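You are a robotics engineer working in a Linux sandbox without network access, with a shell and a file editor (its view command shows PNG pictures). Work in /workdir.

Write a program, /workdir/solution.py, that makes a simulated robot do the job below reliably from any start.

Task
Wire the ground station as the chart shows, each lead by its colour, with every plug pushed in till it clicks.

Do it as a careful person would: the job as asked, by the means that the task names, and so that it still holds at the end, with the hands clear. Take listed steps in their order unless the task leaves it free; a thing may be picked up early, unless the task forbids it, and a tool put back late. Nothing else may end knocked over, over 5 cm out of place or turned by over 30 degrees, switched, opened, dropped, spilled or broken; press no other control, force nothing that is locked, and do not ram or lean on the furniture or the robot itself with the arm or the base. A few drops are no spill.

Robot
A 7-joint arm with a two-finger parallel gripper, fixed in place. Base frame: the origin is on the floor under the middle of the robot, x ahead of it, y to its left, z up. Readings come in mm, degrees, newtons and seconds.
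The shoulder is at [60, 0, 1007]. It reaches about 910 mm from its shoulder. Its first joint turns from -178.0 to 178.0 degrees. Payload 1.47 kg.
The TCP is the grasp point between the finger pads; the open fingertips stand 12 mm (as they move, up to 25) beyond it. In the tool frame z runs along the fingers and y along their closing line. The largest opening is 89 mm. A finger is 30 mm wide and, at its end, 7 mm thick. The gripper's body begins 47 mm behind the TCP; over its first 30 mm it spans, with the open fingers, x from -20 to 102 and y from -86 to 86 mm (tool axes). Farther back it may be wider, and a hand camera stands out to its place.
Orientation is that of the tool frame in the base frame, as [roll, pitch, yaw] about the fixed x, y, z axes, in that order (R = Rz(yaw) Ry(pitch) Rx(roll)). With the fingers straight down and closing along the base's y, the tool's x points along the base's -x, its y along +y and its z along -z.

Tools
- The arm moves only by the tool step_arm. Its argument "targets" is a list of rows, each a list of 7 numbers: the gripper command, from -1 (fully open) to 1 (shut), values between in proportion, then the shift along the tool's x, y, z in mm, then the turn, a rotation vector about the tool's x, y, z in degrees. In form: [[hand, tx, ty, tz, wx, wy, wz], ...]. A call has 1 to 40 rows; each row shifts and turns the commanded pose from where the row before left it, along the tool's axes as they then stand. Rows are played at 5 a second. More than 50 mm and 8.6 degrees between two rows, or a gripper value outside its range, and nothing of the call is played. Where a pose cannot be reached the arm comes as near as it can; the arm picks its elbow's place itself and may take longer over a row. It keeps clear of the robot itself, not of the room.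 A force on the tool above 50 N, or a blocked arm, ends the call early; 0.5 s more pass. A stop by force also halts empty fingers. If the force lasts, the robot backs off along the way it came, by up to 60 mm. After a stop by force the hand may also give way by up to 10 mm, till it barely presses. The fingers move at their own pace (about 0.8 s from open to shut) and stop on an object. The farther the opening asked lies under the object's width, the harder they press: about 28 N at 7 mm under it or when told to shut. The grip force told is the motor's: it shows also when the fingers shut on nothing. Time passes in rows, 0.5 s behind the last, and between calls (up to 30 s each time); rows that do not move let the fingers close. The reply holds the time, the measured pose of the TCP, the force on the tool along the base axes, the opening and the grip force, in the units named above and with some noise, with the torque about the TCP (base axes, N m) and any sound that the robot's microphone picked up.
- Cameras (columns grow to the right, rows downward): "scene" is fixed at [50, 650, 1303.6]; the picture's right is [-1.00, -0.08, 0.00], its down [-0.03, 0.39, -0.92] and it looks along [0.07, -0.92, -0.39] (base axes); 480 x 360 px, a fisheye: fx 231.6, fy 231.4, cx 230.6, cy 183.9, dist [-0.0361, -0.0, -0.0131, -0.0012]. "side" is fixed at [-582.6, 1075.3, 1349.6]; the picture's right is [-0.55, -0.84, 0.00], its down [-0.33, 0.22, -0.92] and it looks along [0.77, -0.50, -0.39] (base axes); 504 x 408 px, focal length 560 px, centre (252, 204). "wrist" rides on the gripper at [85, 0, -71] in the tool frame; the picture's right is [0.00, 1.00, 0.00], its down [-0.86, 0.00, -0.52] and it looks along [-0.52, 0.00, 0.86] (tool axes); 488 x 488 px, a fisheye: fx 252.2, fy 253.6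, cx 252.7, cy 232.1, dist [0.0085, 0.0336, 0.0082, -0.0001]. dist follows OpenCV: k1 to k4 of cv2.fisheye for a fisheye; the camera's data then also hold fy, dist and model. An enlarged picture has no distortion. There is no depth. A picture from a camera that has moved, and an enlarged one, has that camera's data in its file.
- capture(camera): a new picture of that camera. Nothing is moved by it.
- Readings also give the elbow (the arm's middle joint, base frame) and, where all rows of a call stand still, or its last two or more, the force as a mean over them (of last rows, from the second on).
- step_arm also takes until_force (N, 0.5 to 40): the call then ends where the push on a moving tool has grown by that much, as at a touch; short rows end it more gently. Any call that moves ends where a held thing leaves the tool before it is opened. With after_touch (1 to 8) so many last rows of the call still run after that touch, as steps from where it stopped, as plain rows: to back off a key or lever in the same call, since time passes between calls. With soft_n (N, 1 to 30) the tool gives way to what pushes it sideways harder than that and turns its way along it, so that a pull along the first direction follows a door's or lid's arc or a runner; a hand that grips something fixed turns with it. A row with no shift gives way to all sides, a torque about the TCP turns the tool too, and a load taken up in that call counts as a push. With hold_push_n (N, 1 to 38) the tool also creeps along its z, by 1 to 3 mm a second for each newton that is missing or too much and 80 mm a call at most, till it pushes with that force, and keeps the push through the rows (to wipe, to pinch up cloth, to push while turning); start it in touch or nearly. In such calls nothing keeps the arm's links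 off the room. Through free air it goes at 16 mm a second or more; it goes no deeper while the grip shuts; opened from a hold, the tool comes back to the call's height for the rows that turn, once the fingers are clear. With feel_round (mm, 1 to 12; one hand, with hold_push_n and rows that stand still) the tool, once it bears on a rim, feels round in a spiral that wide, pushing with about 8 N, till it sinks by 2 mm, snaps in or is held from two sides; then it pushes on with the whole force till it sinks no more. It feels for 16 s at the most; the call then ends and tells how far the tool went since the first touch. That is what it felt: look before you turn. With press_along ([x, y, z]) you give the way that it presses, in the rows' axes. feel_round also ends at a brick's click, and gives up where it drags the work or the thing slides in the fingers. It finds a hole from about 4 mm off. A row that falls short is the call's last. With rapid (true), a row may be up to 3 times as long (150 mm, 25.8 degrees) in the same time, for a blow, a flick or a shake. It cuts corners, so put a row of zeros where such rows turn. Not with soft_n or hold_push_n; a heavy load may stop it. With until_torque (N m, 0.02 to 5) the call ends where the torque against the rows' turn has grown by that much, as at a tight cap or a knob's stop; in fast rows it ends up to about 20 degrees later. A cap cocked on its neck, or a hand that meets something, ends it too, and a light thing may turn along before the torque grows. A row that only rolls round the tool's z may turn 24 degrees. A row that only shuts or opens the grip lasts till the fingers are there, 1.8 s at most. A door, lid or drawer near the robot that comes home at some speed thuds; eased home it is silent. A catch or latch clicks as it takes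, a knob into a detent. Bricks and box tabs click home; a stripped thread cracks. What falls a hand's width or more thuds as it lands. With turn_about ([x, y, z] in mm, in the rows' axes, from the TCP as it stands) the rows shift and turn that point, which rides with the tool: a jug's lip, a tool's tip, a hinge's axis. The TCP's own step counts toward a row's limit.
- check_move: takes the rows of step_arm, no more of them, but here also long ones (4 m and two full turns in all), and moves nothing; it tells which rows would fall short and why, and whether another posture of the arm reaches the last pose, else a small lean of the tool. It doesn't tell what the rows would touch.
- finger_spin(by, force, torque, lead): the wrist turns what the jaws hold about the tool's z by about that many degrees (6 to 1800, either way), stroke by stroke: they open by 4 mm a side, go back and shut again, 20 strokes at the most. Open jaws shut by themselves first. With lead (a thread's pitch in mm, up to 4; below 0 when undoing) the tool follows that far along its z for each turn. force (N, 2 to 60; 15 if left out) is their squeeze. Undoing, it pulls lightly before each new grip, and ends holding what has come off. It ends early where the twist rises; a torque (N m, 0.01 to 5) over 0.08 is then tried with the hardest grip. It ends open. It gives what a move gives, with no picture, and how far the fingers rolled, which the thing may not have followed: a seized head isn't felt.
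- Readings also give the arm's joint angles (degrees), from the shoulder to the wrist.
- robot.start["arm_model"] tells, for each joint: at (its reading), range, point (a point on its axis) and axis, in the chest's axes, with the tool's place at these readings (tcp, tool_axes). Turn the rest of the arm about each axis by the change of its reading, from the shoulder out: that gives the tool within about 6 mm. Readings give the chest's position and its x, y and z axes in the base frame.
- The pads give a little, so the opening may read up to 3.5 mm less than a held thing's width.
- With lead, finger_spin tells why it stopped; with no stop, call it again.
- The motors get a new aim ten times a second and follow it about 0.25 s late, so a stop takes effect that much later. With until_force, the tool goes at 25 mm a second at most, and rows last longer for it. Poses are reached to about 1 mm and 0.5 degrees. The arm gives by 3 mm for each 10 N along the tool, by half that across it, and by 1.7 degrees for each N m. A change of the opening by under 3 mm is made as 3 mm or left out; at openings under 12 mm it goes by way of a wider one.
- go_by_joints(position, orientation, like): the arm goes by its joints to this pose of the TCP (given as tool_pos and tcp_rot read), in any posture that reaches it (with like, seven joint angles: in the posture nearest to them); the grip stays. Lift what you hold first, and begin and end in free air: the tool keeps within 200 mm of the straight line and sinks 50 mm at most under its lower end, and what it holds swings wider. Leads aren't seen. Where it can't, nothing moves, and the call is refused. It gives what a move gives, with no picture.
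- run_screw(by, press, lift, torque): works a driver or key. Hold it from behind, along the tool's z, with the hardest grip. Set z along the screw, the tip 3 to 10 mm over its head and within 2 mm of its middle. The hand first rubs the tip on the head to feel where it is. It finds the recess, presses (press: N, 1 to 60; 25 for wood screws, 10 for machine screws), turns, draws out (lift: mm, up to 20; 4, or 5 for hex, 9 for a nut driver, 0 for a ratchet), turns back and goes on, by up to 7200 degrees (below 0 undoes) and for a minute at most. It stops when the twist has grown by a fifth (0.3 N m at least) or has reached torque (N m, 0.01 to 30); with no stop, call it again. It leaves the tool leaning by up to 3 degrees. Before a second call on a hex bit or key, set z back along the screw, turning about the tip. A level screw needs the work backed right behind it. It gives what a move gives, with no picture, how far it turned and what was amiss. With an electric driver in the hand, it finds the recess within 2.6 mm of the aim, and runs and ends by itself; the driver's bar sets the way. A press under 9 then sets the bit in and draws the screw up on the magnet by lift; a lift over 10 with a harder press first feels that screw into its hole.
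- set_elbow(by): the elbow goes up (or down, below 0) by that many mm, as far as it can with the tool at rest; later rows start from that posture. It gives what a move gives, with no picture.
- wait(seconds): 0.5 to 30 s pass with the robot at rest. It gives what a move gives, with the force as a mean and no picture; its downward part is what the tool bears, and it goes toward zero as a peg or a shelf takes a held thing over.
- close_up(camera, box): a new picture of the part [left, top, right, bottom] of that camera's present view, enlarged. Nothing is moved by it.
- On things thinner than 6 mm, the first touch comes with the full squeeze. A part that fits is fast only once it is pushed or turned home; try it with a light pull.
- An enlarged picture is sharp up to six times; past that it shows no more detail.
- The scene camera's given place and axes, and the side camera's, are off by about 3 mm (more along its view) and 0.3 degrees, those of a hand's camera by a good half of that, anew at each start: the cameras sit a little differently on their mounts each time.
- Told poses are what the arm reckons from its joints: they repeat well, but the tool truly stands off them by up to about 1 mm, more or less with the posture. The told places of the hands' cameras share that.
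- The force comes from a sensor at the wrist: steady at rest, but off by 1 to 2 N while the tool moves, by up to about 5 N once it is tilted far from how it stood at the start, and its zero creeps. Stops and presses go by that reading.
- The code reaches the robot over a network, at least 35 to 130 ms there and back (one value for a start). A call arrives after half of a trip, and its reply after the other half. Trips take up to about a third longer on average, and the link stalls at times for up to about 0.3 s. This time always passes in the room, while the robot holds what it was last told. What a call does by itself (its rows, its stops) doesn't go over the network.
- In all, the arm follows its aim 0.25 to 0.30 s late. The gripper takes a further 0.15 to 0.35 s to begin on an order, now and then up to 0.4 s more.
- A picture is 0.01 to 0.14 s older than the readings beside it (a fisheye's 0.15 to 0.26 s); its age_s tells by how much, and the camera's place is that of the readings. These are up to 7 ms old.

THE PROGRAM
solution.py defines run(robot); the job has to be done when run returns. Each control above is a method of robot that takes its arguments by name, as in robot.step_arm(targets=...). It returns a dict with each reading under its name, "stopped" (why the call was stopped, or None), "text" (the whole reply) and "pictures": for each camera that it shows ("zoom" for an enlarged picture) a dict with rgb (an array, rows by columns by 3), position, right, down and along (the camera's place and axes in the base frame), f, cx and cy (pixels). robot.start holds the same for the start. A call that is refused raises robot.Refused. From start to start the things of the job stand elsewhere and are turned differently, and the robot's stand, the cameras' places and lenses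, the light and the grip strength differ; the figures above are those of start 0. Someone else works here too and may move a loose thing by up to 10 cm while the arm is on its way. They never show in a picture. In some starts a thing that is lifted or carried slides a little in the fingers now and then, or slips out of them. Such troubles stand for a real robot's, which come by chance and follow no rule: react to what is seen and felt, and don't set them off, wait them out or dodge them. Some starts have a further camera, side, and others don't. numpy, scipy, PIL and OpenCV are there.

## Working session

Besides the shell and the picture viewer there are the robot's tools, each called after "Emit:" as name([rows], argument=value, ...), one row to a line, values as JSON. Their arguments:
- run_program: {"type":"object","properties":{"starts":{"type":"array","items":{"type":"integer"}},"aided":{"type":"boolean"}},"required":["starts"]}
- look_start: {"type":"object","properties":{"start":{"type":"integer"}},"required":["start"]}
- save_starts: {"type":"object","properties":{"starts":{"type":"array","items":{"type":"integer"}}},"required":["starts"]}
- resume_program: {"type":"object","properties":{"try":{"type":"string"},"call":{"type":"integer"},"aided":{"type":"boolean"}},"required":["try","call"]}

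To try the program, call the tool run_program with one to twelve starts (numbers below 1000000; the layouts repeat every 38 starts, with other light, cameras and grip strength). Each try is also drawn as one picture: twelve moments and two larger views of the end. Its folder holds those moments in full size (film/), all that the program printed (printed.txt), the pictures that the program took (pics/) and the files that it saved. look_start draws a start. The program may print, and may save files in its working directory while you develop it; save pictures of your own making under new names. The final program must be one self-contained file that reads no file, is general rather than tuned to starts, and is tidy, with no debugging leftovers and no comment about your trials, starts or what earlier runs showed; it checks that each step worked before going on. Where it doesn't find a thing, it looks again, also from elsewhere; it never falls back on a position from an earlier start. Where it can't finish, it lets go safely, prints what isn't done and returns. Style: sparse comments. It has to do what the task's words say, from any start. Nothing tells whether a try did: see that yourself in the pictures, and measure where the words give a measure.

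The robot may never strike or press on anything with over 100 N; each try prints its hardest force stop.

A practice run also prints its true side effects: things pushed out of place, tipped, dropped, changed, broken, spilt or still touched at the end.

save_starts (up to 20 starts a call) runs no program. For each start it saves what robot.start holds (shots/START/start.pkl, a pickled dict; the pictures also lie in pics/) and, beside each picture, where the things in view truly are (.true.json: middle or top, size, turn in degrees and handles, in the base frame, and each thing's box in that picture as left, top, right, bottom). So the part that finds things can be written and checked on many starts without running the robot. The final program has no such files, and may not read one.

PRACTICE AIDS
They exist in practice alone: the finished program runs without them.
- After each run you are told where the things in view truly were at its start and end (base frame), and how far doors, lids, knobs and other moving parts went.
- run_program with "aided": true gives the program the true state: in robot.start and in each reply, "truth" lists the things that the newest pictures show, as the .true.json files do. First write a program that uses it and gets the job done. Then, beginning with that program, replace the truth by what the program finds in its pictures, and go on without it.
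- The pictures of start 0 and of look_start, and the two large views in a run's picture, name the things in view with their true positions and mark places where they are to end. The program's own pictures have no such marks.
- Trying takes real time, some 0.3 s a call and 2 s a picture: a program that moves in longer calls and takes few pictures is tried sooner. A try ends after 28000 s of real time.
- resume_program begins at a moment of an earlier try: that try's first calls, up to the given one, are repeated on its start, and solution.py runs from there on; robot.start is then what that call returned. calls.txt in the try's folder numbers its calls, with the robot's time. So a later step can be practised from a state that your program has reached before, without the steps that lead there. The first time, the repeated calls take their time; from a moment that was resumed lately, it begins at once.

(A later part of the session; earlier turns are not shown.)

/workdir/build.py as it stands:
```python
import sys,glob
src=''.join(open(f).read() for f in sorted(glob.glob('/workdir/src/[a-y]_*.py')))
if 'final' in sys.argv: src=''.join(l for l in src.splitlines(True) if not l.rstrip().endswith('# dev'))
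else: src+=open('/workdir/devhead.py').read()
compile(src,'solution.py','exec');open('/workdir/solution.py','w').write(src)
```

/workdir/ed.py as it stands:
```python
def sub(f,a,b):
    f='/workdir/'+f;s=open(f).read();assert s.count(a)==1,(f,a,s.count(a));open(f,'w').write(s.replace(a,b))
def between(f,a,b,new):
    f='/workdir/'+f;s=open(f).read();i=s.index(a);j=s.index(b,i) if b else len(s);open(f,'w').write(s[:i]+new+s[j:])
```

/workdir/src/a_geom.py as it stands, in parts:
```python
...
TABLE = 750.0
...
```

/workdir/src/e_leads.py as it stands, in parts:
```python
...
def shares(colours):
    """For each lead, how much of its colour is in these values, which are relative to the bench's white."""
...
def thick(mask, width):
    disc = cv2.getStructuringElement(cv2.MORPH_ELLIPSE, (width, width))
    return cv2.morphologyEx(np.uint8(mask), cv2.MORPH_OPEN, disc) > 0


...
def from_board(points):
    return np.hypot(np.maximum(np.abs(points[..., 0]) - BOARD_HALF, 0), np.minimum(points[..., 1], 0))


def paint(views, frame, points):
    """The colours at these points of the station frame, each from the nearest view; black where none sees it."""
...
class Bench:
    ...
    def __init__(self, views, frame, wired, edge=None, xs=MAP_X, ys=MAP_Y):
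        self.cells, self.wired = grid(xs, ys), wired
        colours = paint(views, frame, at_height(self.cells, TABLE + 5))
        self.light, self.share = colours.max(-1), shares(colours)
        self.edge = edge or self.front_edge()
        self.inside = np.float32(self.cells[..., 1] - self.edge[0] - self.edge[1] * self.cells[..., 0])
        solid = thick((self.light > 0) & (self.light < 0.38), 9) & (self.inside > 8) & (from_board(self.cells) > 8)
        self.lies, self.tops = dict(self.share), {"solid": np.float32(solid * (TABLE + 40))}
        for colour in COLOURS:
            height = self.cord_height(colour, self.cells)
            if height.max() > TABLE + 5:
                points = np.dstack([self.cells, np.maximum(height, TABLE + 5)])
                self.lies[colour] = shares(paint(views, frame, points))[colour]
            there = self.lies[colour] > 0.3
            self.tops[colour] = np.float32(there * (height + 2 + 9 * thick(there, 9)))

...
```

View /workdir/pics/sv.png

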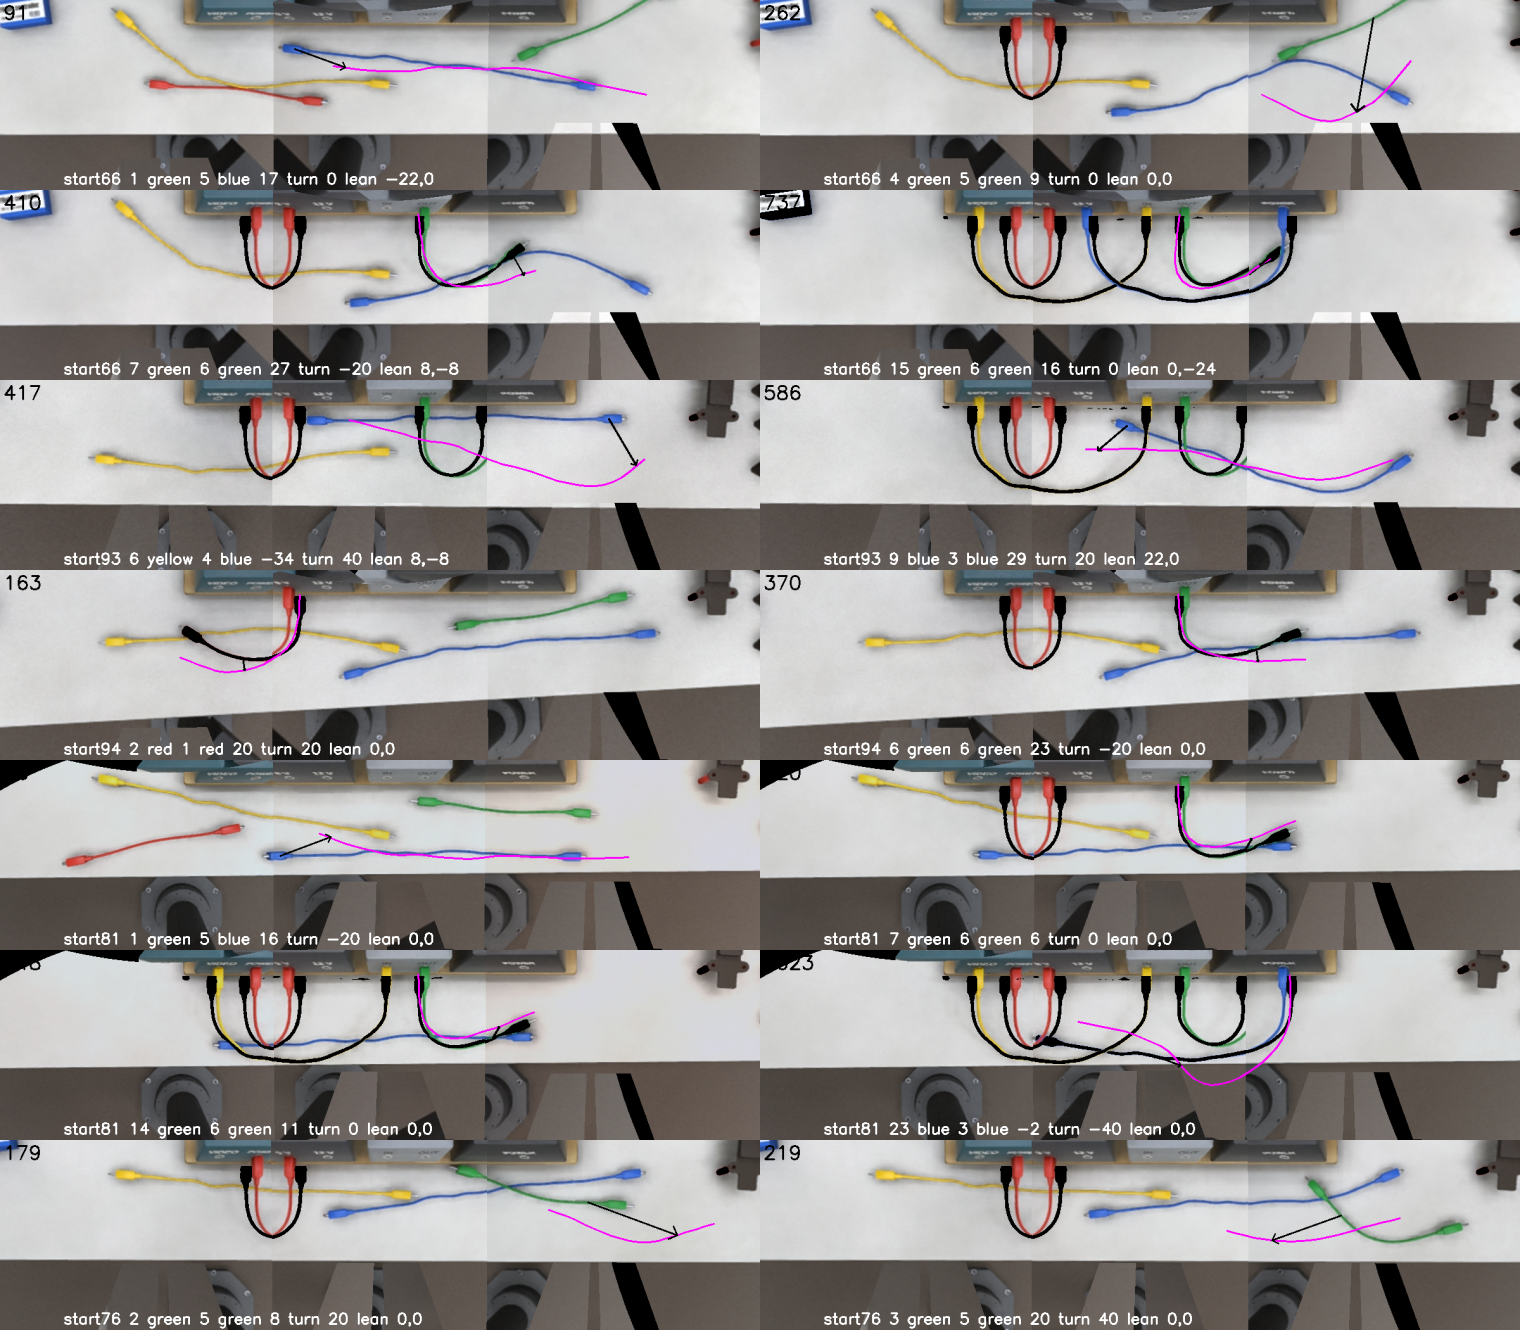

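```bash
cd /workdir && python3 - <<'EOF'
from ed import *
f='src/e_leads.py'
sub(f,'''            if height.max() > TABLE + 5:
                points = np.dstack([self.cells, np.maximum(height, TABLE + 5)])
                self.lies[colour] = shares(paint(views, frame, points))[colour]
            there = self.lies[colour] > 0.3
''','''            self.lies[colour] = self.share[colour].copy()
            for part in ndimage.find_objects(np.uint8(height > TABLE + 5)):
                points = np.dstack([self.cells[part], np.maximum(height[part], TABLE + 5)])
                self.lies[colour][part] = shares(paint(views, frame, points))[colour]
            there = (self.lies[colour] > 0.3) & off_board
''')
sub(f,'''        solid = thick((self.light > 0) & (self.light < 0.38), 9) & (self.inside > 8) & (from_board(self.cells) > 8)
        self.lies, self.tops = dict(self.share), {''','''        off_board = from_board(self.cells) > 8
        solid = thick((self.light > 0) & (self.light < 0.38), 9) & (self.inside > 8) & off_board
        self.lies, self.tops = {}, {''')
EOF
python3 build.py && OMP_NUM_THREADS=1 python3 pl.py 016_start66:15 016_start93:9
```

```text
start66 15 green 6 green 16 turn 0 lean 0,-24 3.5 1.1s
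start93 9 blue 3 blue 29 turn 20 lean 22,0 3.0 2.5s
```

Emit:
run_program(starts=[131,104,119,39,40,42])

```text
start 131: the program ran to its end; ended at 805 s after 419 calls; force stops 0; side effects: none; picture: runs/017_start131/film.png
truly, at the start (base frame, mm): red lead middle [249.0, 505.0, 754.0]; red plug middle [158.0, 586.0, 756.0], turned 47.0 degrees; red plug middle [336.0, 419.0, 756.0], turned -133.0 degrees; yellow lead middle [354.0, 378.0, 753.0]; yellow plug middle [199.0, 534.0, 756.0], turned 45.0 degrees; yellow plug middle [512.0, 226.0, 756.0], turned -135.0 degrees; green lead middle [642.0, 159.0, 754.0]; green plug middle [564.0, 256.0, 756.0], turned 40.0 degrees; green plug middle [725.0, 66.0, 756.0], turned -140.0 degrees; blue lead middle [629.0, 205.0, 753.0]; blue plug middle [460.0, 365.0, 756.0], turned 46.0 degrees; blue plug middle [793.0, 41.0, 756.0], turned -134.0 degrees
truly, at the end (base frame, mm): red lead middle [369.0, 376.0, 784.0]; red plug middle [385.0, 454.0, 790.0], turned -45.0 degrees; red plug middle [448.0, 391.0, 790.0], turned -44.0 degrees; yellow lead middle [383.0, 331.0, 769.0]; yellow plug middle [350.0, 491.0, 790.0], turned -44.0 degrees; yellow plug middle [545.0, 298.0, 790.0], turned -45.0 degrees; green lead middle [571.0, 179.0, 785.0]; green plug middle [583.0, 262.0, 790.0], turned -44.0 degrees; green plug middle [653.0, 192.0, 790.0], turned -45.0 degrees; blue lead middle [535.0, 181.0, 769.0]; blue plug middle [485.0, 354.0, 790.0], turned -43.0 degrees; blue plug middle [709.0, 135.0, 790.0], turned -46.0 degrees; ground station middle [646.0, 414.0, 848.0], turned -45.0 degrees; top plate middle [928.0, -41.0, 767.0], turned -49.0 degrees; motor arm middle [935.0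, -209.0, 767.0], turned 139.0 degrees; motor arm middle [986.0, -164.0, 767.0], turned 132.0 degrees
truly, parts that move: yellow mailer right inner wall turns from 90 (shut) to 0 (open) degrees: -0 at the start, -0 to -0 on the way, -0 at the end
the fingers met something beside the green lead
All eight plugs have clicked home.

start 104: the program ran to its end; ended at 787 s after 417 calls; force stops 0; side effects: none; picture: runs/017_start104/film.png
truly, at the start (base frame, mm): red lead middle [219.0, 302.0, 754.0]; red plug middle [140.0, 396.0, 756.0], turned 39.0 degrees; red plug middle [294.0, 206.0, 756.0], turned -141.0 degrees; yellow lead middle [358.0, 219.0, 753.0]; yellow plug middle [229.0, 397.0, 756.0], turned 37.0 degrees; yellow plug middle [492.0, 45.0, 756.0], turned -143.0 degrees; green lead middle [699.0, -28.0, 754.0]; green plug middle [584.0, 18.0, 756.0], turned 70.0 degrees; green plug middle [817.0, -69.0, 756.0], turned -110.0 degrees; blue lead middle [475.0, 102.0, 753.0]; blue plug middle [330.0, 284.0, 756.0], turned 38.0 degrees; blue plug middle [615.0, -83.0, 756.0], turned -142.0 degrees
truly, at the end (base frame, mm): red lead middle [275.0, 278.0, 784.0]; red plug middle [292.0, 356.0, 790.0], turned -46.0 degrees; red plug middle [354.0, 293.0, 790.0], turned -45.0 degrees; yellow lead middle [288.0, 232.0, 775.0]; yellow plug middle [257.0, 394.0, 790.0], turned -45.0 degrees; yellow plug middle [451.0, 200.0, 790.0], turned -46.0 degrees; green lead middle [472.0, 81.0, 790.0]; green plug middle [487.0, 162.0, 790.0], turned -45.0 degrees; green plug middle [557.0, 92.0, 790.0], turned -45.0 degrees; blue lead middle [440.0, 84.0, 769.0]; blue plug middle [391.0, 257.0, 790.0], turned -44.0 degrees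; blue plug middle [612.0, 34.0, 790.0], turned -45.0 degrees; ground station middle [553.0, 314.0, 848.0], turned -45.0 degrees; top plate middle [892.0, -218.0, 767.0], turned -49.0 degrees
truly, parts that move: yellow mailer right inner wall turns from 90 (shut) to 0 (open) degrees: -0 at the start, -0 to -0 on the way, -0 at the end; yellow mailer right wall top turns from 90 (shut) to 0 (open) degrees: -0 at the start, -0 to -0 on the way, -0 at the end
All eight plugs have clicked home.

start 119: the program ran to its end; ended at 773 s after 416 calls; force stops 0; side effects: none; picture: runs/017_start119/film.png
truly, at the start (base frame, mm): red lead middle [360.0, -209.0, 754.0]; red plug middle [426.0, -106.0, 756.0], turned -34.0 degrees; red plug middle [289.0, -309.0, 756.0], turned 146.0 degrees; yellow lead middle [370.0, -308.0, 753.0]; yellow plug middle [552.0, -185.0, 756.0], turned -55.0 degrees; yellow plug middle [191.0, -436.0, 756.0], turned 125.0 degrees; green lead middle [1.0, -634.0, 754.0]; green plug middle [98.0, -556.0, 756.0], turned -50.0 degrees; green plug middle [-92.0, -717.0, 756.0], turned 130.0 degrees; blue lead middle [42.0, -496.0, 753.0]; blue plug middle [206.0, -332.0, 756.0], turned -46.0 degrees; blue plug middle [-127.0, -656.0, 756.0], turned 134.0 degrees
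truly, at the end (base frame, mm): red lead middle [233.0, -347.0, 784.0]; red plug middle [311.0, -365.0, 790.0], turned -136.0 degrees; red plug middle [247.0, -426.0, 790.0], turned -135.0 degrees; yellow lead middle [188.0, -360.0, 771.0]; yellow plug middle [350.0, -330.0, 790.0], turned -135.0 degrees; yellow plug middle [153.0, -522.0, 790.0], turned -136.0 degrees; green lead middle [34.0, -545.0, 785.0]; green plug middle [116.0, -559.0, 790.0], turned -135.0 degrees; green plug middle [45.0, -628.0, 790.0], turned -136.0 degrees; blue lead middle [37.0, -511.0, 769.0]; blue plug middle [211.0, -463.0, 790.0], turned -135.0 degrees; blue plug middle [-13.0, -683.0, 790.0], turned -136.0 degrees; ground station middle [267.0, -626.0, 848.0], turned -136.0 degrees; top plate middle [-183.0, -928.0, 767.0], turned -139.0 degrees
truly, parts that move: yellow mailer right inner wall turns from 90 (shut) to 0 (open) degrees: -0 at the start, -0 to -0 on the way, -0 at the end; yellow mailer right wall top turns from 90 (shut) to 0 (open) degrees: -0 at the start, -0 to -0 on the way, -0 at the end; yellow mailer right outer wall turns from 90 (shut) to 0 (open) degrees: -0 at the start, -0 to -0 on the way, -0 at the end
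All eight plugs have clicked home.

start 39: the program ran to its end; ended at 605 s after 328 calls; force stops 0; side effects: none; picture: runs/017_start39/film.png
truly, at the start (base frame, mm): red lead middle [233.0, 575.0, 754.0]; red plug middle [168.0, 678.0, 756.0], turned 31.0 degrees; red plug middle [293.0, 468.0, 756.0], turned -149.0 degrees; yellow lead middle [282.0, 450.0, 753.0]; yellow plug middle [135.0, 613.0, 756.0], turned 43.0 degrees; yellow plug middle [433.0, 291.0, 756.0], turned -137.0 degrees; green lead middle [635.0, 135.0, 754.0]; green plug middle [541.0, 217.0, 756.0], turned 50.0 degrees; green plug middle [733.0, 58.0, 756.0], turned -130.0 degrees; blue lead middle [562.0, 98.0, 753.0]; blue plug middle [387.0, 251.0, 756.0], turned 48.0 degrees; blue plug middle [732.0, -60.0, 756.0], turned -132.0 degrees; ground station middle [571.0, 457.0, 848.0], turned -47.0 degrees
truly, at the end (base frame, mm): red lead middle [293.0, 430.0, 784.0]; red plug middle [312.0, 507.0, 790.0], turned -48.0 degrees; red plug middle [372.0, 442.0, 790.0], turned -46.0 degrees; yellow lead middle [305.0, 383.0, 769.0]; yellow plug middle [277.0, 545.0, 790.0], turned -46.0 degrees; yellow plug middle [466.0, 346.0, 790.0], turned -47.0 degrees; green lead middle [486.0, 225.0, 785.0]; green plug middle [501.0, 307.0, 790.0], turned -46.0 degrees; green plug middle [570.0, 236.0, 790.0], turned -47.0 degrees; blue lead middle [451.0, 228.0, 770.0]; blue plug middle [407.0, 403.0, 790.0], turned -46.0 degrees; blue plug middle [623.0, 176.0, 790.0], turned -47.0 degrees; ground station middle [571.0, 457.0, 848.0], turned -47.0 degrees; top plate middle [892.0, -76.0, 767.0], turned -49.0 degrees
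truly, parts that move: yellow mailer right inner wall turns from 90 (shut) to 0 (open) degrees: -0 at the start, -0 to -0 on the way, -0 at the end; yellow mailer right wall top turns from 90 (shut) to 0 (open) degrees: -0 at the start, -0 to -0 on the way, -0 at the end
All eight plugs have clicked home.

start 40: the program ran to its end; ended at 621 s after 336 calls; force stops 0; side effects: none; picture: runs/017_start40/film.png
truly, at the start (base frame, mm): red lead middle [236.0, 371.0, 754.0]; red plug middle [151.0, 460.0, 756.0], turned 42.0 degrees; red plug middle [316.0, 279.0, 756.0], turned -138.0 degrees; yellow lead middle [326.0, 338.0, 753.0]; yellow plug middle [197.0, 515.0, 756.0], turned 37.0 degrees; yellow plug middle [460.0, 164.0, 756.0], turned -143.0 degrees; green lead middle [677.0, 9.0, 754.0]; green plug middle [578.0, 85.0, 756.0], turned 54.0 degrees; blue lead middle [538.0, 30.0, 753.0]; blue plug middle [362.0, 181.0, 756.0], turned 48.0 degrees; blue plug middle [710.0, -127.0, 756.0], turned -132.0 degrees; ground station middle [600.0, 306.0, 848.0], turned -45.0 degrees
truly, at the end (base frame, mm): red lead middle [323.0, 268.0, 784.0]; red plug middle [339.0, 345.0, 790.0], turned -45.0 degrees; red plug middle [402.0, 284.0, 790.0], turned -44.0 degrees; yellow lead middle [337.0, 224.0, 769.0]; yellow plug middle [304.0, 384.0, 790.0], turned -45.0 degrees; yellow plug middle [500.0, 191.0, 790.0], turned -45.0 degrees; green lead middle [525.0, 72.0, 785.0]; green plug middle [537.0, 154.0, 790.0], turned -44.0 degrees; green plug middle [607.0, 84.0, 790.0], turned -45.0 degrees; blue lead middle [488.0, 73.0, 768.0]; blue plug middle [439.0, 246.0, 789.0], turned -43.0 degrees; blue plug middle [662.0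, 27.0, 790.0], turned -46.0 degrees; ground station middle [600.0, 306.0, 848.0], turned -45.0 degrees; top plate middle [928.0, -182.0, 767.0], turned -49.0 degrees
truly, parts that move: yellow mailer right inner wall turns from 90 (shut) to 0 (open) degrees: -0 at the start, -0 to -0 on the way, -0 at the end; yellow mailer right wall top turns from 90 (shut) to 0 (open) degrees: -0 at the start, -0 to -0 on the way, -0 at the end; yellow mailer right outer wall turns from 90 (shut) to 0 (open) degrees: -0 at the start, -0 to -0 on the way, -0 at the end
All eight plugs have clicked home.

start 42: the program ran to its end; ended at 635 s after 332 calls; force stops 0; side effects: none; picture: runs/017_start42/film.png
truly, at the start (base frame, mm): red lead middle [316.0, 327.0, 754.0]; red plug middle [235.0, 418.0, 756.0], turned 40.0 degrees; red plug middle [393.0, 232.0, 756.0], turned -140.0 degrees; yellow lead middle [462.0, 202.0, 753.0]; yellow plug middle [344.0, 388.0, 756.0], turned 33.0 degrees; yellow plug middle [585.0, 20.0, 756.0], turned -147.0 degrees; green lead middle [742.0, 12.0, 754.0]; green plug middle [637.0, 80.0, 756.0], turned 58.0 degrees; green plug middle [849.0, -51.0, 756.0], turned -122.0 degrees; blue lead middle [677.0, -25.0, 753.0]; blue plug middle [519.0, 145.0, 756.0], turned 42.0 degrees
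truly, at the end (base frame, mm): red lead middle [391.0, 332.0, 784.0]; red plug middle [407.0, 409.0, 790.0], turned -46.0 degrees; red plug middle [470.0, 347.0, 790.0], turned -45.0 degrees; yellow lead middle [405.0, 285.0, 771.0]; yellow plug middle [373.0, 447.0, 790.0], turned -45.0 degrees; yellow plug middle [567.0, 253.0, 790.0], turned -45.0 degrees; green lead middle [591.0, 133.0, 785.0]; green plug middle [603.0, 215.0, 790.0], turned -45.0 degrees; green plug middle [673.0, 146.0, 790.0], turned -45.0 degrees; blue lead middle [556.0, 136.0, 769.0]; blue plug middle [507.0, 309.0, 790.0], turned -44.0 degrees; blue plug middle [728.0, 87.0, 790.0], turned -45.0 degrees; ground station middle [669.0, 367.0, 848.0], turned -45.0 degrees; top plate middle [998.0, -182.0, 767.0], turned -49.0 degrees
truly, parts that move: yellow mailer right inner wall turns from 90 (shut) to 0 (open) degrees: -0 at the start, -0 to -0 on the way, -0 at the end; yellow mailer right wall top turns from 90 (shut) to 0 (open) degrees: -0 at the start, -0 to -0 on the way, -0 at the end; yellow mailer right outer wall turns from 90 (shut) to 0 (open) degrees: -0 at the start, -0 to -0 on the way, -0 at the end; yellow mailer right front ear turns from 90 (shut) to 0 (open) degrees: -0 at the start, -0 to -0 on the way, -0 at the end
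All eight plugs have clicked home.
```

```bash
cd /workdir && ls && python3 lg.py 017 | head -150; wc -l src/*.py
```

```text
build.py
carry.pkl
cases.pkl
dev.py
devhead.py
e1.py
e2.py
e3.py
e4.py
e5.py
ed.py
exp_head.py
frames.json
fs.py
g1.py
g2.py
g3.py
g4.py
g5.py
g6.py
kin.py
lay.py
lg.py
lib.py
m1.py
m2.py
m3.py
m4.py
m5.py
mont.py
ov.py
pics
pl.py
proto_head.py
runs
shifts.pkl
shots
solution.py
src
src_old
start0
sv.py
t1.py
t2.py
t3.py
t4.py
t5.py
t6.py
t7.py
t8.py
t9.py
017_start104 | R2@43 shiftY:plug>[-422,-82.1] (-282,-41 r-22 d-0.4) | G5@88 shiftB:plug>[429.1,-134.7] (320,-96) | R2@129 (-111,-120) snap13 | R1@200 (-289,-112) snap16 | G5@265 shiftG:plug>[147.5,-117.1] (242,-52 r-22 d-0.4) | G5@305 (144,-117) snap12 | G6@381 (224,-94 d1.5) felt[0.5,-8.1,1.7] snap14 | Y4@461 (3,-85) snap11 | Y0@530 (-338,-88) snap12 | B3@594 shiftB:cord>[89.7,-77] (110,-77 d1.5) | B3@643 (-35,-61 r-8 p-8 d1.6) snap8 | B7@711 (308,-123) snap13 end 8 787.2
017_start119 | G5@44 shiftB:plug>[-76.6,-83.9] (-158,-112) | R2@87 (-242,-72) snap12 | R1@159 (-289,-112) snap15 | G5@233 shiftY:plug>[-5.6,-75.3] (-83,-53 r-15 p-8 d-0.4) | G5@274 shiftG:plug>[108.5,-79.3] (78,-37 r-22 d-0.4) | G5@316 (108,-82) snap15 | G6@392 (221,-94 d1.5) snap14 | Y4@460 (-6,-78) snap9 | Y0@520 shiftY:plug>[-357,-72.1] (-330,-24 r8 p-8 d1.6) | Y0@561 (-349,-74) snap8 | B3@627 (-77,-84) snap9 | B7@692 (309,-117) snap13 end 8 772.6
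017_start131 | R2@41 (-230,-74 d1.5) snap10 | R1@109 (-296,-85 d1.5) felt[-1.2,-6.9,1.7] snap21 | G5@193 shiftG:plug>[89.5,-82.3] (58,-37 r15 d1.7) | G5@235 shiftY:plug>[-6.1,-74.3] (29,-89) | G5@273 !!the fingers met something beside the green lead | G5@310 (89,-83 p-8 d4.0) snap15 | G6@381 (212,-121) snap11 | Y4@444 shiftB:plug>[405,-96.6] (358,-27 r8 p-8 d1.6) | Y4@487 shiftB:plug>[-66.3,-107.2] (-24,-41 r15 d1.7) | B3@531 (-65,-109) snap15 | B7@600 (307,-111) snap15 | Y4@668 (-6,-75) snap16 | Y0@736 (-346,-87) snap7 end 8 804.4
017_start39 | R2@45 (-206,-60 r15 d1.7) snap11 | R1@117 (-285,-69 d1.5) snap13 | G5@179 shiftG:cord>[297.2,-122.6] (355,-23 d1.5) | G5@215 (119,-69 p-8 d4.0) snap9 | G6@281 (225,-106 d1.5) snap12 | Y4@346 (19,-74) snap18 | Y0@416 (-334,-80) snap9 | B3@469 (29,-135) snap13 | B7@535 (306,-111) snap14 end 8 605.0
017_start40 | R2@44 (-189,-78) snap12 | R1@116 (-288,-99) snap13 | G5@174 shiftG:plug>[102,-69.8] (149,-40 r-22 d-0.4) | G5@212 (101,-72) snap6 | G6@278 (212,-88 p-8 d1.3) snap15 | B3@346 (-77,-116) snap9 | B7@413 (305,-102) snap6 | Y4@472 (-8,-61 r8 d3.7) snap11 | Y0@540 (-337,-11 r-8 d3.7) snap15 end 8 621.2
017_start42 | G5@42 shiftB:cord>[80.1,-83.2] (188,-122 d1.5) | G5@81 (189,-83) snap9 | G6@154 (213,-100 d1.5) snap11 | R2@214 (-104,-150) snap12 | R1@278 (-286,-133) snap11 | Y4@341 (179,-162) felt[-0.2,-6.3,2.5] snap11 | Y0@428 (-262,-61 p-8 d4.0) snap9 | B3@487 (-52,-75) snap17 | B7@559 (309,-123) snap10 end 8 634.4
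  129 src/a_geom.py
   54 src/b_station.py
  182 src/c_arm.py
   89 src/d_calib.py
  183 src/e_leads.py
   63 src/f_fit.py
   30 src/g_chart.py
   82 src/h_grasp.py
  180 src/i_plan.py
  354 src/j_job.py
 1346 total
```

```bash
cd /workdir && cat src/a_geom.py src/b_station.py src/c_arm.py
```

```text
"""Wires the ground station as its chart shows. Only the wrist camera is used."""
from collections import namedtuple

import cv2
import numpy as np
from scipy import ndimage
from scipy.optimize import least_squares
from scipy.spatial import KDTree
from scipy.spatial.transform import Rotation

# Station frame: x to the right along the front panels, y into them, z up from the floor.
TABLE = 750.0
SOCKET_X = np.array([-266.0, -214.0, -126.0, -74.0, 9.0, 61.0, 160.0, 240.0])
SOCKET_Z = 790.0
UNITS = [(-293, -187, 826, "teal"), (-162, -38, 842, "dark"), (-17, 87, 822, "grey"), (105, 295, 836, "dark")]
BOARD_HALF = 310

SHOULDER = np.array([60.0, 0.0, 1007.0])
LONGEST_STRETCH = 628.0
CAMERA_AT = np.array([85.0, 0.0, -71.0])
DOWN = np.diag([1.0, -1.0, -1.0])
UP = np.array([0.0, 0.0, 1.0])
FINGERTIP = 25.0


def turn(axis, degrees):
    return Rotation.from_euler(axis, degrees, degrees=True).as_matrix()


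def wrap(degrees):
    return (degrees + 180.0) % 360.0 - 180.0


def heading(v):
    return float(np.degrees(np.arctan2(v[1], v[0])))


def unit(degrees):
    return np.array([np.cos(np.radians(degrees)), np.sin(np.radians(degrees))])


def at_height(xy, z):
    xy = np.asarray(xy, float)
    return np.concatenate([xy, np.full(xy.shape[:-1] + (1,), float(z))], -1)


def grid(xs, ys):
    return np.stack(np.meshgrid(xs, ys), -1).astype(float)


def ramp(value, low, high):
    return np.clip((value - low) / (high - low), 0.0, 1.0)


class Frame:
    """An upright frame given in the base frame."""

    def __init__(self, origin, yaw):
        self.origin, self.yaw, self.axes = np.asarray(origin, float), float(yaw), turn("z", yaw)

    def to_base(self, points):
        return np.asarray(points, float) @ self.axes.T + self.origin

    def from_base(self, points):
        return (np.asarray(points, float) - self.origin) @ self.axes


class View:
    """A wrist picture with its camera; mount is a shift and a turn in the camera's own axes."""

    def __init__(self, picture, tool_pos, tool_axes, opening):
        self.rgb = np.asarray(picture["rgb"], np.float32)
        u, _, v = np.linalg.svd(np.array([picture["right"], picture["down"], picture["along"]], float))
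        self.told_axes, self.told_pos = u @ v, np.asarray(picture["position"], float)
        self.focal = np.array([picture["f"], picture.get("fy", picture["f"])])
        self.centre = np.array([picture["cx"], picture["cy"]])
        self.dist = picture["dist"] if picture.get("model") == "fisheye" else None
        self.tool_pos, self.tool_axes, self.opening = tool_pos, tool_axes, opening
        self.told_offset = self.told_pos - tool_pos - tool_axes @ CAMERA_AT
        self.set_mount(np.zeros(6), np.zeros(3))

    def set_mount(self, mount, offset):
        self.pos = self.told_pos - offset + mount[:3] @ self.told_axes
        self.axes = Rotation.from_rotvec(mount[3:], degrees=True).as_matrix() @ self.told_axes

    def project(self, points):
        q = (np.asarray(points, float) - self.pos) @ self.axes.T
        if self.dist is None:
            scale = 1.0 / np.maximum(q[..., 2], 1e-3)
        else:
            radius = np.hypot(q[..., 0], q[..., 1]) + 1e-9
            angle = np.arctan2(radius, q[..., 2])
            scale = angle * np.polyval([*self.dist[::-1], 1.0], angle ** 2) / radius
        return self.centre + self.focal * q[..., :2] * scale[..., None]

    def sees(self, points):
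        """Which points lie in the picture and are not behind the gripper."""
        uv = self.project(points)
        inside = np.all((uv > 1) & (uv < np.array(self.rgb.shape[1::-1]) - 2), -1)
        if self.dist is not None:
            inside &= np.linalg.norm((uv - self.centre) / self.focal, axis=-1) < 1.08
        ray = (np.asarray(points, float) - self.pos) @ self.tool_axes
        reach = (CAMERA_AT[0] - 15.0) / np.maximum(-ray[..., 0], 1e-3)
        side, depth = np.abs(ray[..., 1]) * reach, CAMERA_AT[2] + ray[..., 2] * reach
        tip, half = (FINGERTIP if self.opening < 50 else 14.0), self.opening / 2
        finger = (depth < tip + 6) & (side > 0.68 * half - 4) & (side < half + 17)
        linkage = depth < tip - 42 - 0.5 * np.maximum(side - half - 20, 0)
        return inside & ~finger & ~(linkage & (side > 0.68 * half - 4)) & (depth > -37)

    def white(self):
        """The colour of the bench, which is the large, bright and pale thing in the picture."""
        colours = self.rgb[::3, ::3].reshape(-1, 3)
        light = colours.min(1)
        return np.maximum(np.median(colours[light >= 0.85 * np.percentile(light, 96)], 0), 1.0)

    def sample(self, points):
        uv = self.project(points).astype(np.float32)
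        flat = uv.reshape(-1, uv.shape[-2], 2)
        values = cv2.remap(self.rgb, flat, None, cv2.INTER_LINEAR, borderMode=cv2.BORDER_REPLICATE)
        return values.reshape(uv.shape[:-1] + values.shape[2:])


def table_white(colours):
    """The colour of the bench, which is the large, bright and pale thing among these."""
    colours = colours.reshape(-1, 3)
    light = colours.min(1)
    return np.maximum(np.median(colours[light >= 0.85 * np.percentile(light, 96)], 0), 1.0)


def surface_maps(views, z, axis):
    """Evidence, from -1 to 1, for each kind of surface on a level plane."""
    points = at_height(grid(axis, axis), z)
    sums, count = {}, np.zeros(points.shape[:2])
    for view in views:
        seen = view.sees(points)
        if not seen.any():
            continue
        colour = view.sample(points)
        colour = colour / table_white(colour[seen])
        light, cool = colour.mean(-1), colour[..., 1:].min(-1)
        teal = ramp((cool - colour[..., 0]) / (cool + 0.05), 0.12, 0.25)
        kinds = {"teal": teal, "white": ramp(light, 0.62, 0.78), "dark": ramp(light, 0.6, 0.45) * (1 - teal),
                 "grey": ramp(light, 0.42, 0.52) * ramp(light, 0.88, 0.78) * (1 - teal)}
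        for kind, value in kinds.items():
            sums[kind] = sums.get(kind, 0.0) + (2 * value - 1) * seen
        count += seen
    return {kind: cv2.GaussianBlur(total / np.maximum(count, 1), (0, 0), 1.0) for kind, total in sums.items()}


def locate_station(views):
    """Rough frame of the station from the tops of its units and the bench in front, and how well they fit."""
    step = 5.0
    axis = np.arange(-1300, 1301, step)
    high, low = surface_maps(views, 830, axis), surface_maps(views, TABLE, axis)
    if not high or not low:
        return None, 0.0
    weights = {"teal": 1.5, "grey": 1.5, "dark": 1.0}
    parts = [(high[kind], grid(np.linspace(left + 8, right - 8, 5), np.linspace(12, 190, 5)), weights[kind])
             for left, right, _, kind in UNITS]
    along = np.linspace(-290, 290, 16)
    parts += [(low["white"], grid(along, [-14, -45, -90]), 1.5), (-low["white"], grid(along, [10]), 1.0),
              (low["white"], grid([-400, -335, 335, 400], [-60, -20, 0]), 0.5),
              (high["white"], grid([-335, 335], [40, 100, 160]), 0.5)]

    def scores(origins, yaw):
        total = 0.0
        for evidence, points, weight in parts:
            where = origins[:, None] + points.reshape(-1, 2) @ turn("z", yaw)[:2, :2].T
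            cell = np.clip(np.rint((where - axis[0]) / step).astype(int), 0, len(axis) - 1)
            total = total + weight * evidence[cell[..., 1], cell[..., 0]].mean(1)
        return total / sum(part[2] for part in parts)

    def best(candidates):
        found = [(scores(origins, yaw), origins, yaw) for origins, yaw in candidates]
        return max(((s.max(), origins[s.argmax()], yaw) for s, origins, yaw in found), key=lambda f: f[0])

    ahead = grid(np.arange(-450, 451, 18), np.arange(280, 800, 15)).reshape(-1, 2)
    _, origin, yaw = best((SHOULDER[:2] + ahead @ turn("z", a)[:2, :2].T, a) for a in np.arange(-180, 180, 4.0))
    near = grid(np.arange(-24, 25, 3), np.arange(-24, 25, 3)).reshape(-1, 2)
    score, origin, yaw = best((origin + near, a) for a in yaw + np.arange(-5, 5.1, 0.5))
    return Frame([*origin, 0.0], yaw), float(score)


class Trouble(Exception):
    """A step did not go as planned."""


def tool_axes(yaw, roll=0.0, pitch=0.0):
    """Fingers down, camera side towards yaw; roll and pitch lean the tool about its own level axes."""
    return Rotation.from_euler("ZXY", [yaw, roll, pitch], degrees=True).as_matrix() @ DOWN


class Arm:
    """Moves the tool through poses [x, y, z, yaw, roll, pitch] of a frame and keeps track of what was commanded."""

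    def __init__(self, robot):
        self.robot, self.state = robot, robot.start
        self.frame = Frame(np.zeros(3), 0.0)
        self.grip, self.sounds = -1.0, ""
        self.mount, self.offset = np.zeros(6), np.zeros(3)
        self.aim = self.first_pose = self.measured()

    def measured(self):
        axes = Rotation.from_euler("xyz", self.state["tcp_rot"], degrees=True).as_matrix()
        return np.array(self.state["tool_pos"], float), axes

    def pose(self, placed=None):
        """The measured pose, or the given one; its yaw is the one within the wrist's range."""
        position, axes = placed or self.measured()
        yaw, roll, pitch = Rotation.from_matrix(self.frame.axes.T @ axes @ DOWN).as_euler("ZXY", degrees=True)
        local = self.frame.from_base(position)
        return np.array([*local, self.wrist_yaw(local, yaw), roll, pitch])

    def shoulder(self):
        return self.frame.from_base(SHOULDER)

    def outward(self, position):
        return 90 + wrap(heading(np.asarray(position[:2]) - self.shoulder()[:2]) - 90)

    def wrist_yaw(self, position, yaw):
        middle = self.outward(position)
        return middle + wrap(yaw - middle)

    def placed(self, pose):
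        pose = np.pad(np.asarray(pose, float), (0, 6 - len(pose)))
        return self.frame.to_base(pose[:3]), self.frame.axes @ tool_axes(*pose[3:])

    def stretch(self, pose):
        """How far the wrist would be from the shoulder."""
        position, axes = self.placed(pose)
        wrist = position - 247 * axes[:, 2] - SHOULDER
        return np.hypot(np.hypot(*wrist[:2]) - 76 * axes[2, 2] ** 2, wrist[2])

    def reaches(self, pose):
        return self.stretch(pose) < LONGEST_STRETCH and abs(wrap(pose[3] - self.outward(pose))) < 165

    def camera_pose(self, x, y, z, yaw, roll=0.0, pitch=0.0):
        """The pose that puts the camera there, or as near as the arm reaches."""
        pose = np.array([*([x, y, z] - tool_axes(yaw, roll, pitch) @ CAMERA_AT), yaw, roll, pitch])
        for _ in range(100):
            if self.stretch(pose) < LONGEST_STRETCH - 8:
                break
            inward = (self.shoulder() - pose[:3])[:2] * [1.0, 0.3]
            pose[:2] += 5 * inward / np.linalg.norm(inward)
        return pose

    def force(self):
        return np.array(self.state.get("mean force", self.state["contact_force"]), float) @ self.frame.axes

    def width(self):
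        return self.state["grip_width"]

    def holds(self):
        return self.grip == 1.0 and self.width() > 1.5

    def rows_through(self, poses, pace):
        rows, aims, last = [], [], self.pose(self.aim)
        position, axes = self.aim
        for pose in poses:
            pose = np.pad(np.asarray(pose, float), (0, 6 - len(pose)))
            pose[3] = self.wrist_yaw(pose, pose[3])
            change = pose - last
            count = int(np.ceil(max(np.linalg.norm(change[:3]) / pace, np.linalg.norm(change[3:]) / 8.0, 1e-3)))
            for i in range(count):
                new_position, new_axes = self.placed(last + change * (i + 1) / count)
                twist = Rotation.from_matrix(axes.T @ new_axes).as_rotvec(degrees=True)
                rows.append([self.grip, *((new_position - position) @ axes), *twist])
                position, axes = new_position, new_axes
                aims.append((position, axes))
            last = pose
        return rows, aims

    def play(self, rows, **options):
        self.state = self.robot.step_arm(targets=[[float(v) for v in row] for row in rows], **options)
        self.sounds += "".join(line for line in self.state["text"].splitlines() if line.startswith("heard"))
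        note_reply(self)  # dev
        return self.state["stopped"] or ("out of reach" if "out of reach" in self.state["text"] else None)

    def move(self, *poses, pace=40.0, rest=1, **options):
        """Returns why the move ended early, or None."""
        rows, aims = self.rows_through(poses, pace)
        rows, aims = rows + [[self.grip] + [0.0] * 6] * rest, aims + aims[-1:] * rest
        for first in range(0, len(rows), 40):
            part = aims[first:first + 40]
            stopped = self.play(rows[first:first + 40], **options)
            if stopped:
                self.aim_after_stop(stopped, [self.aim] + part)
                return stopped
            self.aim = part[-1]
        return None

    def aim_after_stop(self, reason, aims):
        position, axes = self.measured()
        if "on the row's line" in reason:
            line = np.concatenate([np.linspace(a[0], b[0], 20, endpoint=False) for a, b in zip(aims, aims[1:])])
            nearest = np.linalg.norm(line - position, axis=1).argmin()
            position, axes = line[nearest], aims[nearest // 20 + 1][1]
        self.aim = position, axes

    def go(self, *poses, **options):
        """A move through free air that has to arrive."""
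        for _ in range(3):
            stopped = self.move(*poses, **options)
            if stopped and (self.grip == 1.0 or "left the tool" not in stopped):
                raise Trouble(f"the arm stopped on its way ({stopped})")
            position, axes = self.measured()
            askew = np.degrees(Rotation.from_matrix(axes.T @ self.aim[1]).magnitude())
            if np.linalg.norm(position - self.aim[0]) < 2.5 and askew < 1.2:
                return
            self.aim, poses = (position, axes), poses[-1:]

    def fingers(self, opening):
        """Opens to that many mm; 0 shuts."""
        grip = float(np.clip(1 - 2 * opening / 89.0, -1, 1))
        if grip != self.grip:
            self.grip = grip
            self.play([[grip] + [0.0] * 6] * 3)

    def upright(self, pose):
        """Goes to the pose with the elbow up and the wrist free to turn both ways."""
        position, axes = self.placed(pose)
        swing = heading(position - SHOULDER)
        like = [swing, 0, 0, 105, 0, 75, wrap(swing - self.frame.yaw - pose[3])]
        try:
            self.state = self.robot.go_by_joints(
                position=position.tolist(), like=[float(a) for a in like],
                orientation=Rotation.from_matrix(axes).as_euler("xyz", degrees=True).tolist())
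        except self.robot.Refused:
            return False
        self.aim = self.measured()
        return not self.state["stopped"]

    def travel(self, pose):
        """Takes the empty hand to a pose above the bench; a long way is gone by the joints, high over the units."""
        here = self.pose(self.aim)
        if np.linalg.norm((pose[:3] - here[:3])[:2]) > 200 or abs(self.state["joint angles"][2]) > 25:
            if here[2] > 930 or not self.move([*here[:2], 935, *here[3:]]):
                self.upright([*pose[:2], max(pose[2], 935), *pose[3:]])
        self.go(pose, rest=2)

    def view(self, picture):
        view = View(picture, *self.measured(), self.width())
        view.set_mount(self.mount, self.offset)
        return view

    def look(self):
        return self.view(self.robot.capture(camera="wrist")["pictures"]["wrist"])

    def look_from(self, *camera):
        self.travel(self.camera_pose(*camera))
        return self.look()

    def look_closely(self, points):
        """An enlarged picture round these points of the frame."""
        position, axes = self.measured()
        points = self.frame.to_base(points).reshape(-1, 3)
        wide = View(self.robot.start["pictures"]["wrist"], *self.first_pose, 0.0)
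        uv = wide.project(((points - position) @ axes) @ self.first_pose[1].T + self.first_pose[0])
        size = np.array(wide.rgb.shape[1::-1])
        half = min(np.ptp(uv, axis=0).max() / 2 + 6, size.min() / 2 - 1)
        middle = np.clip((uv.min(0) + uv.max(0)) / 2, half, size - 1 - half)
        box = [int(v) for v in (*(middle - half), *(middle + half))]
        return self.view(self.robot.close_up(camera="wrist", box=box)["pictures"]["zoom"])
```

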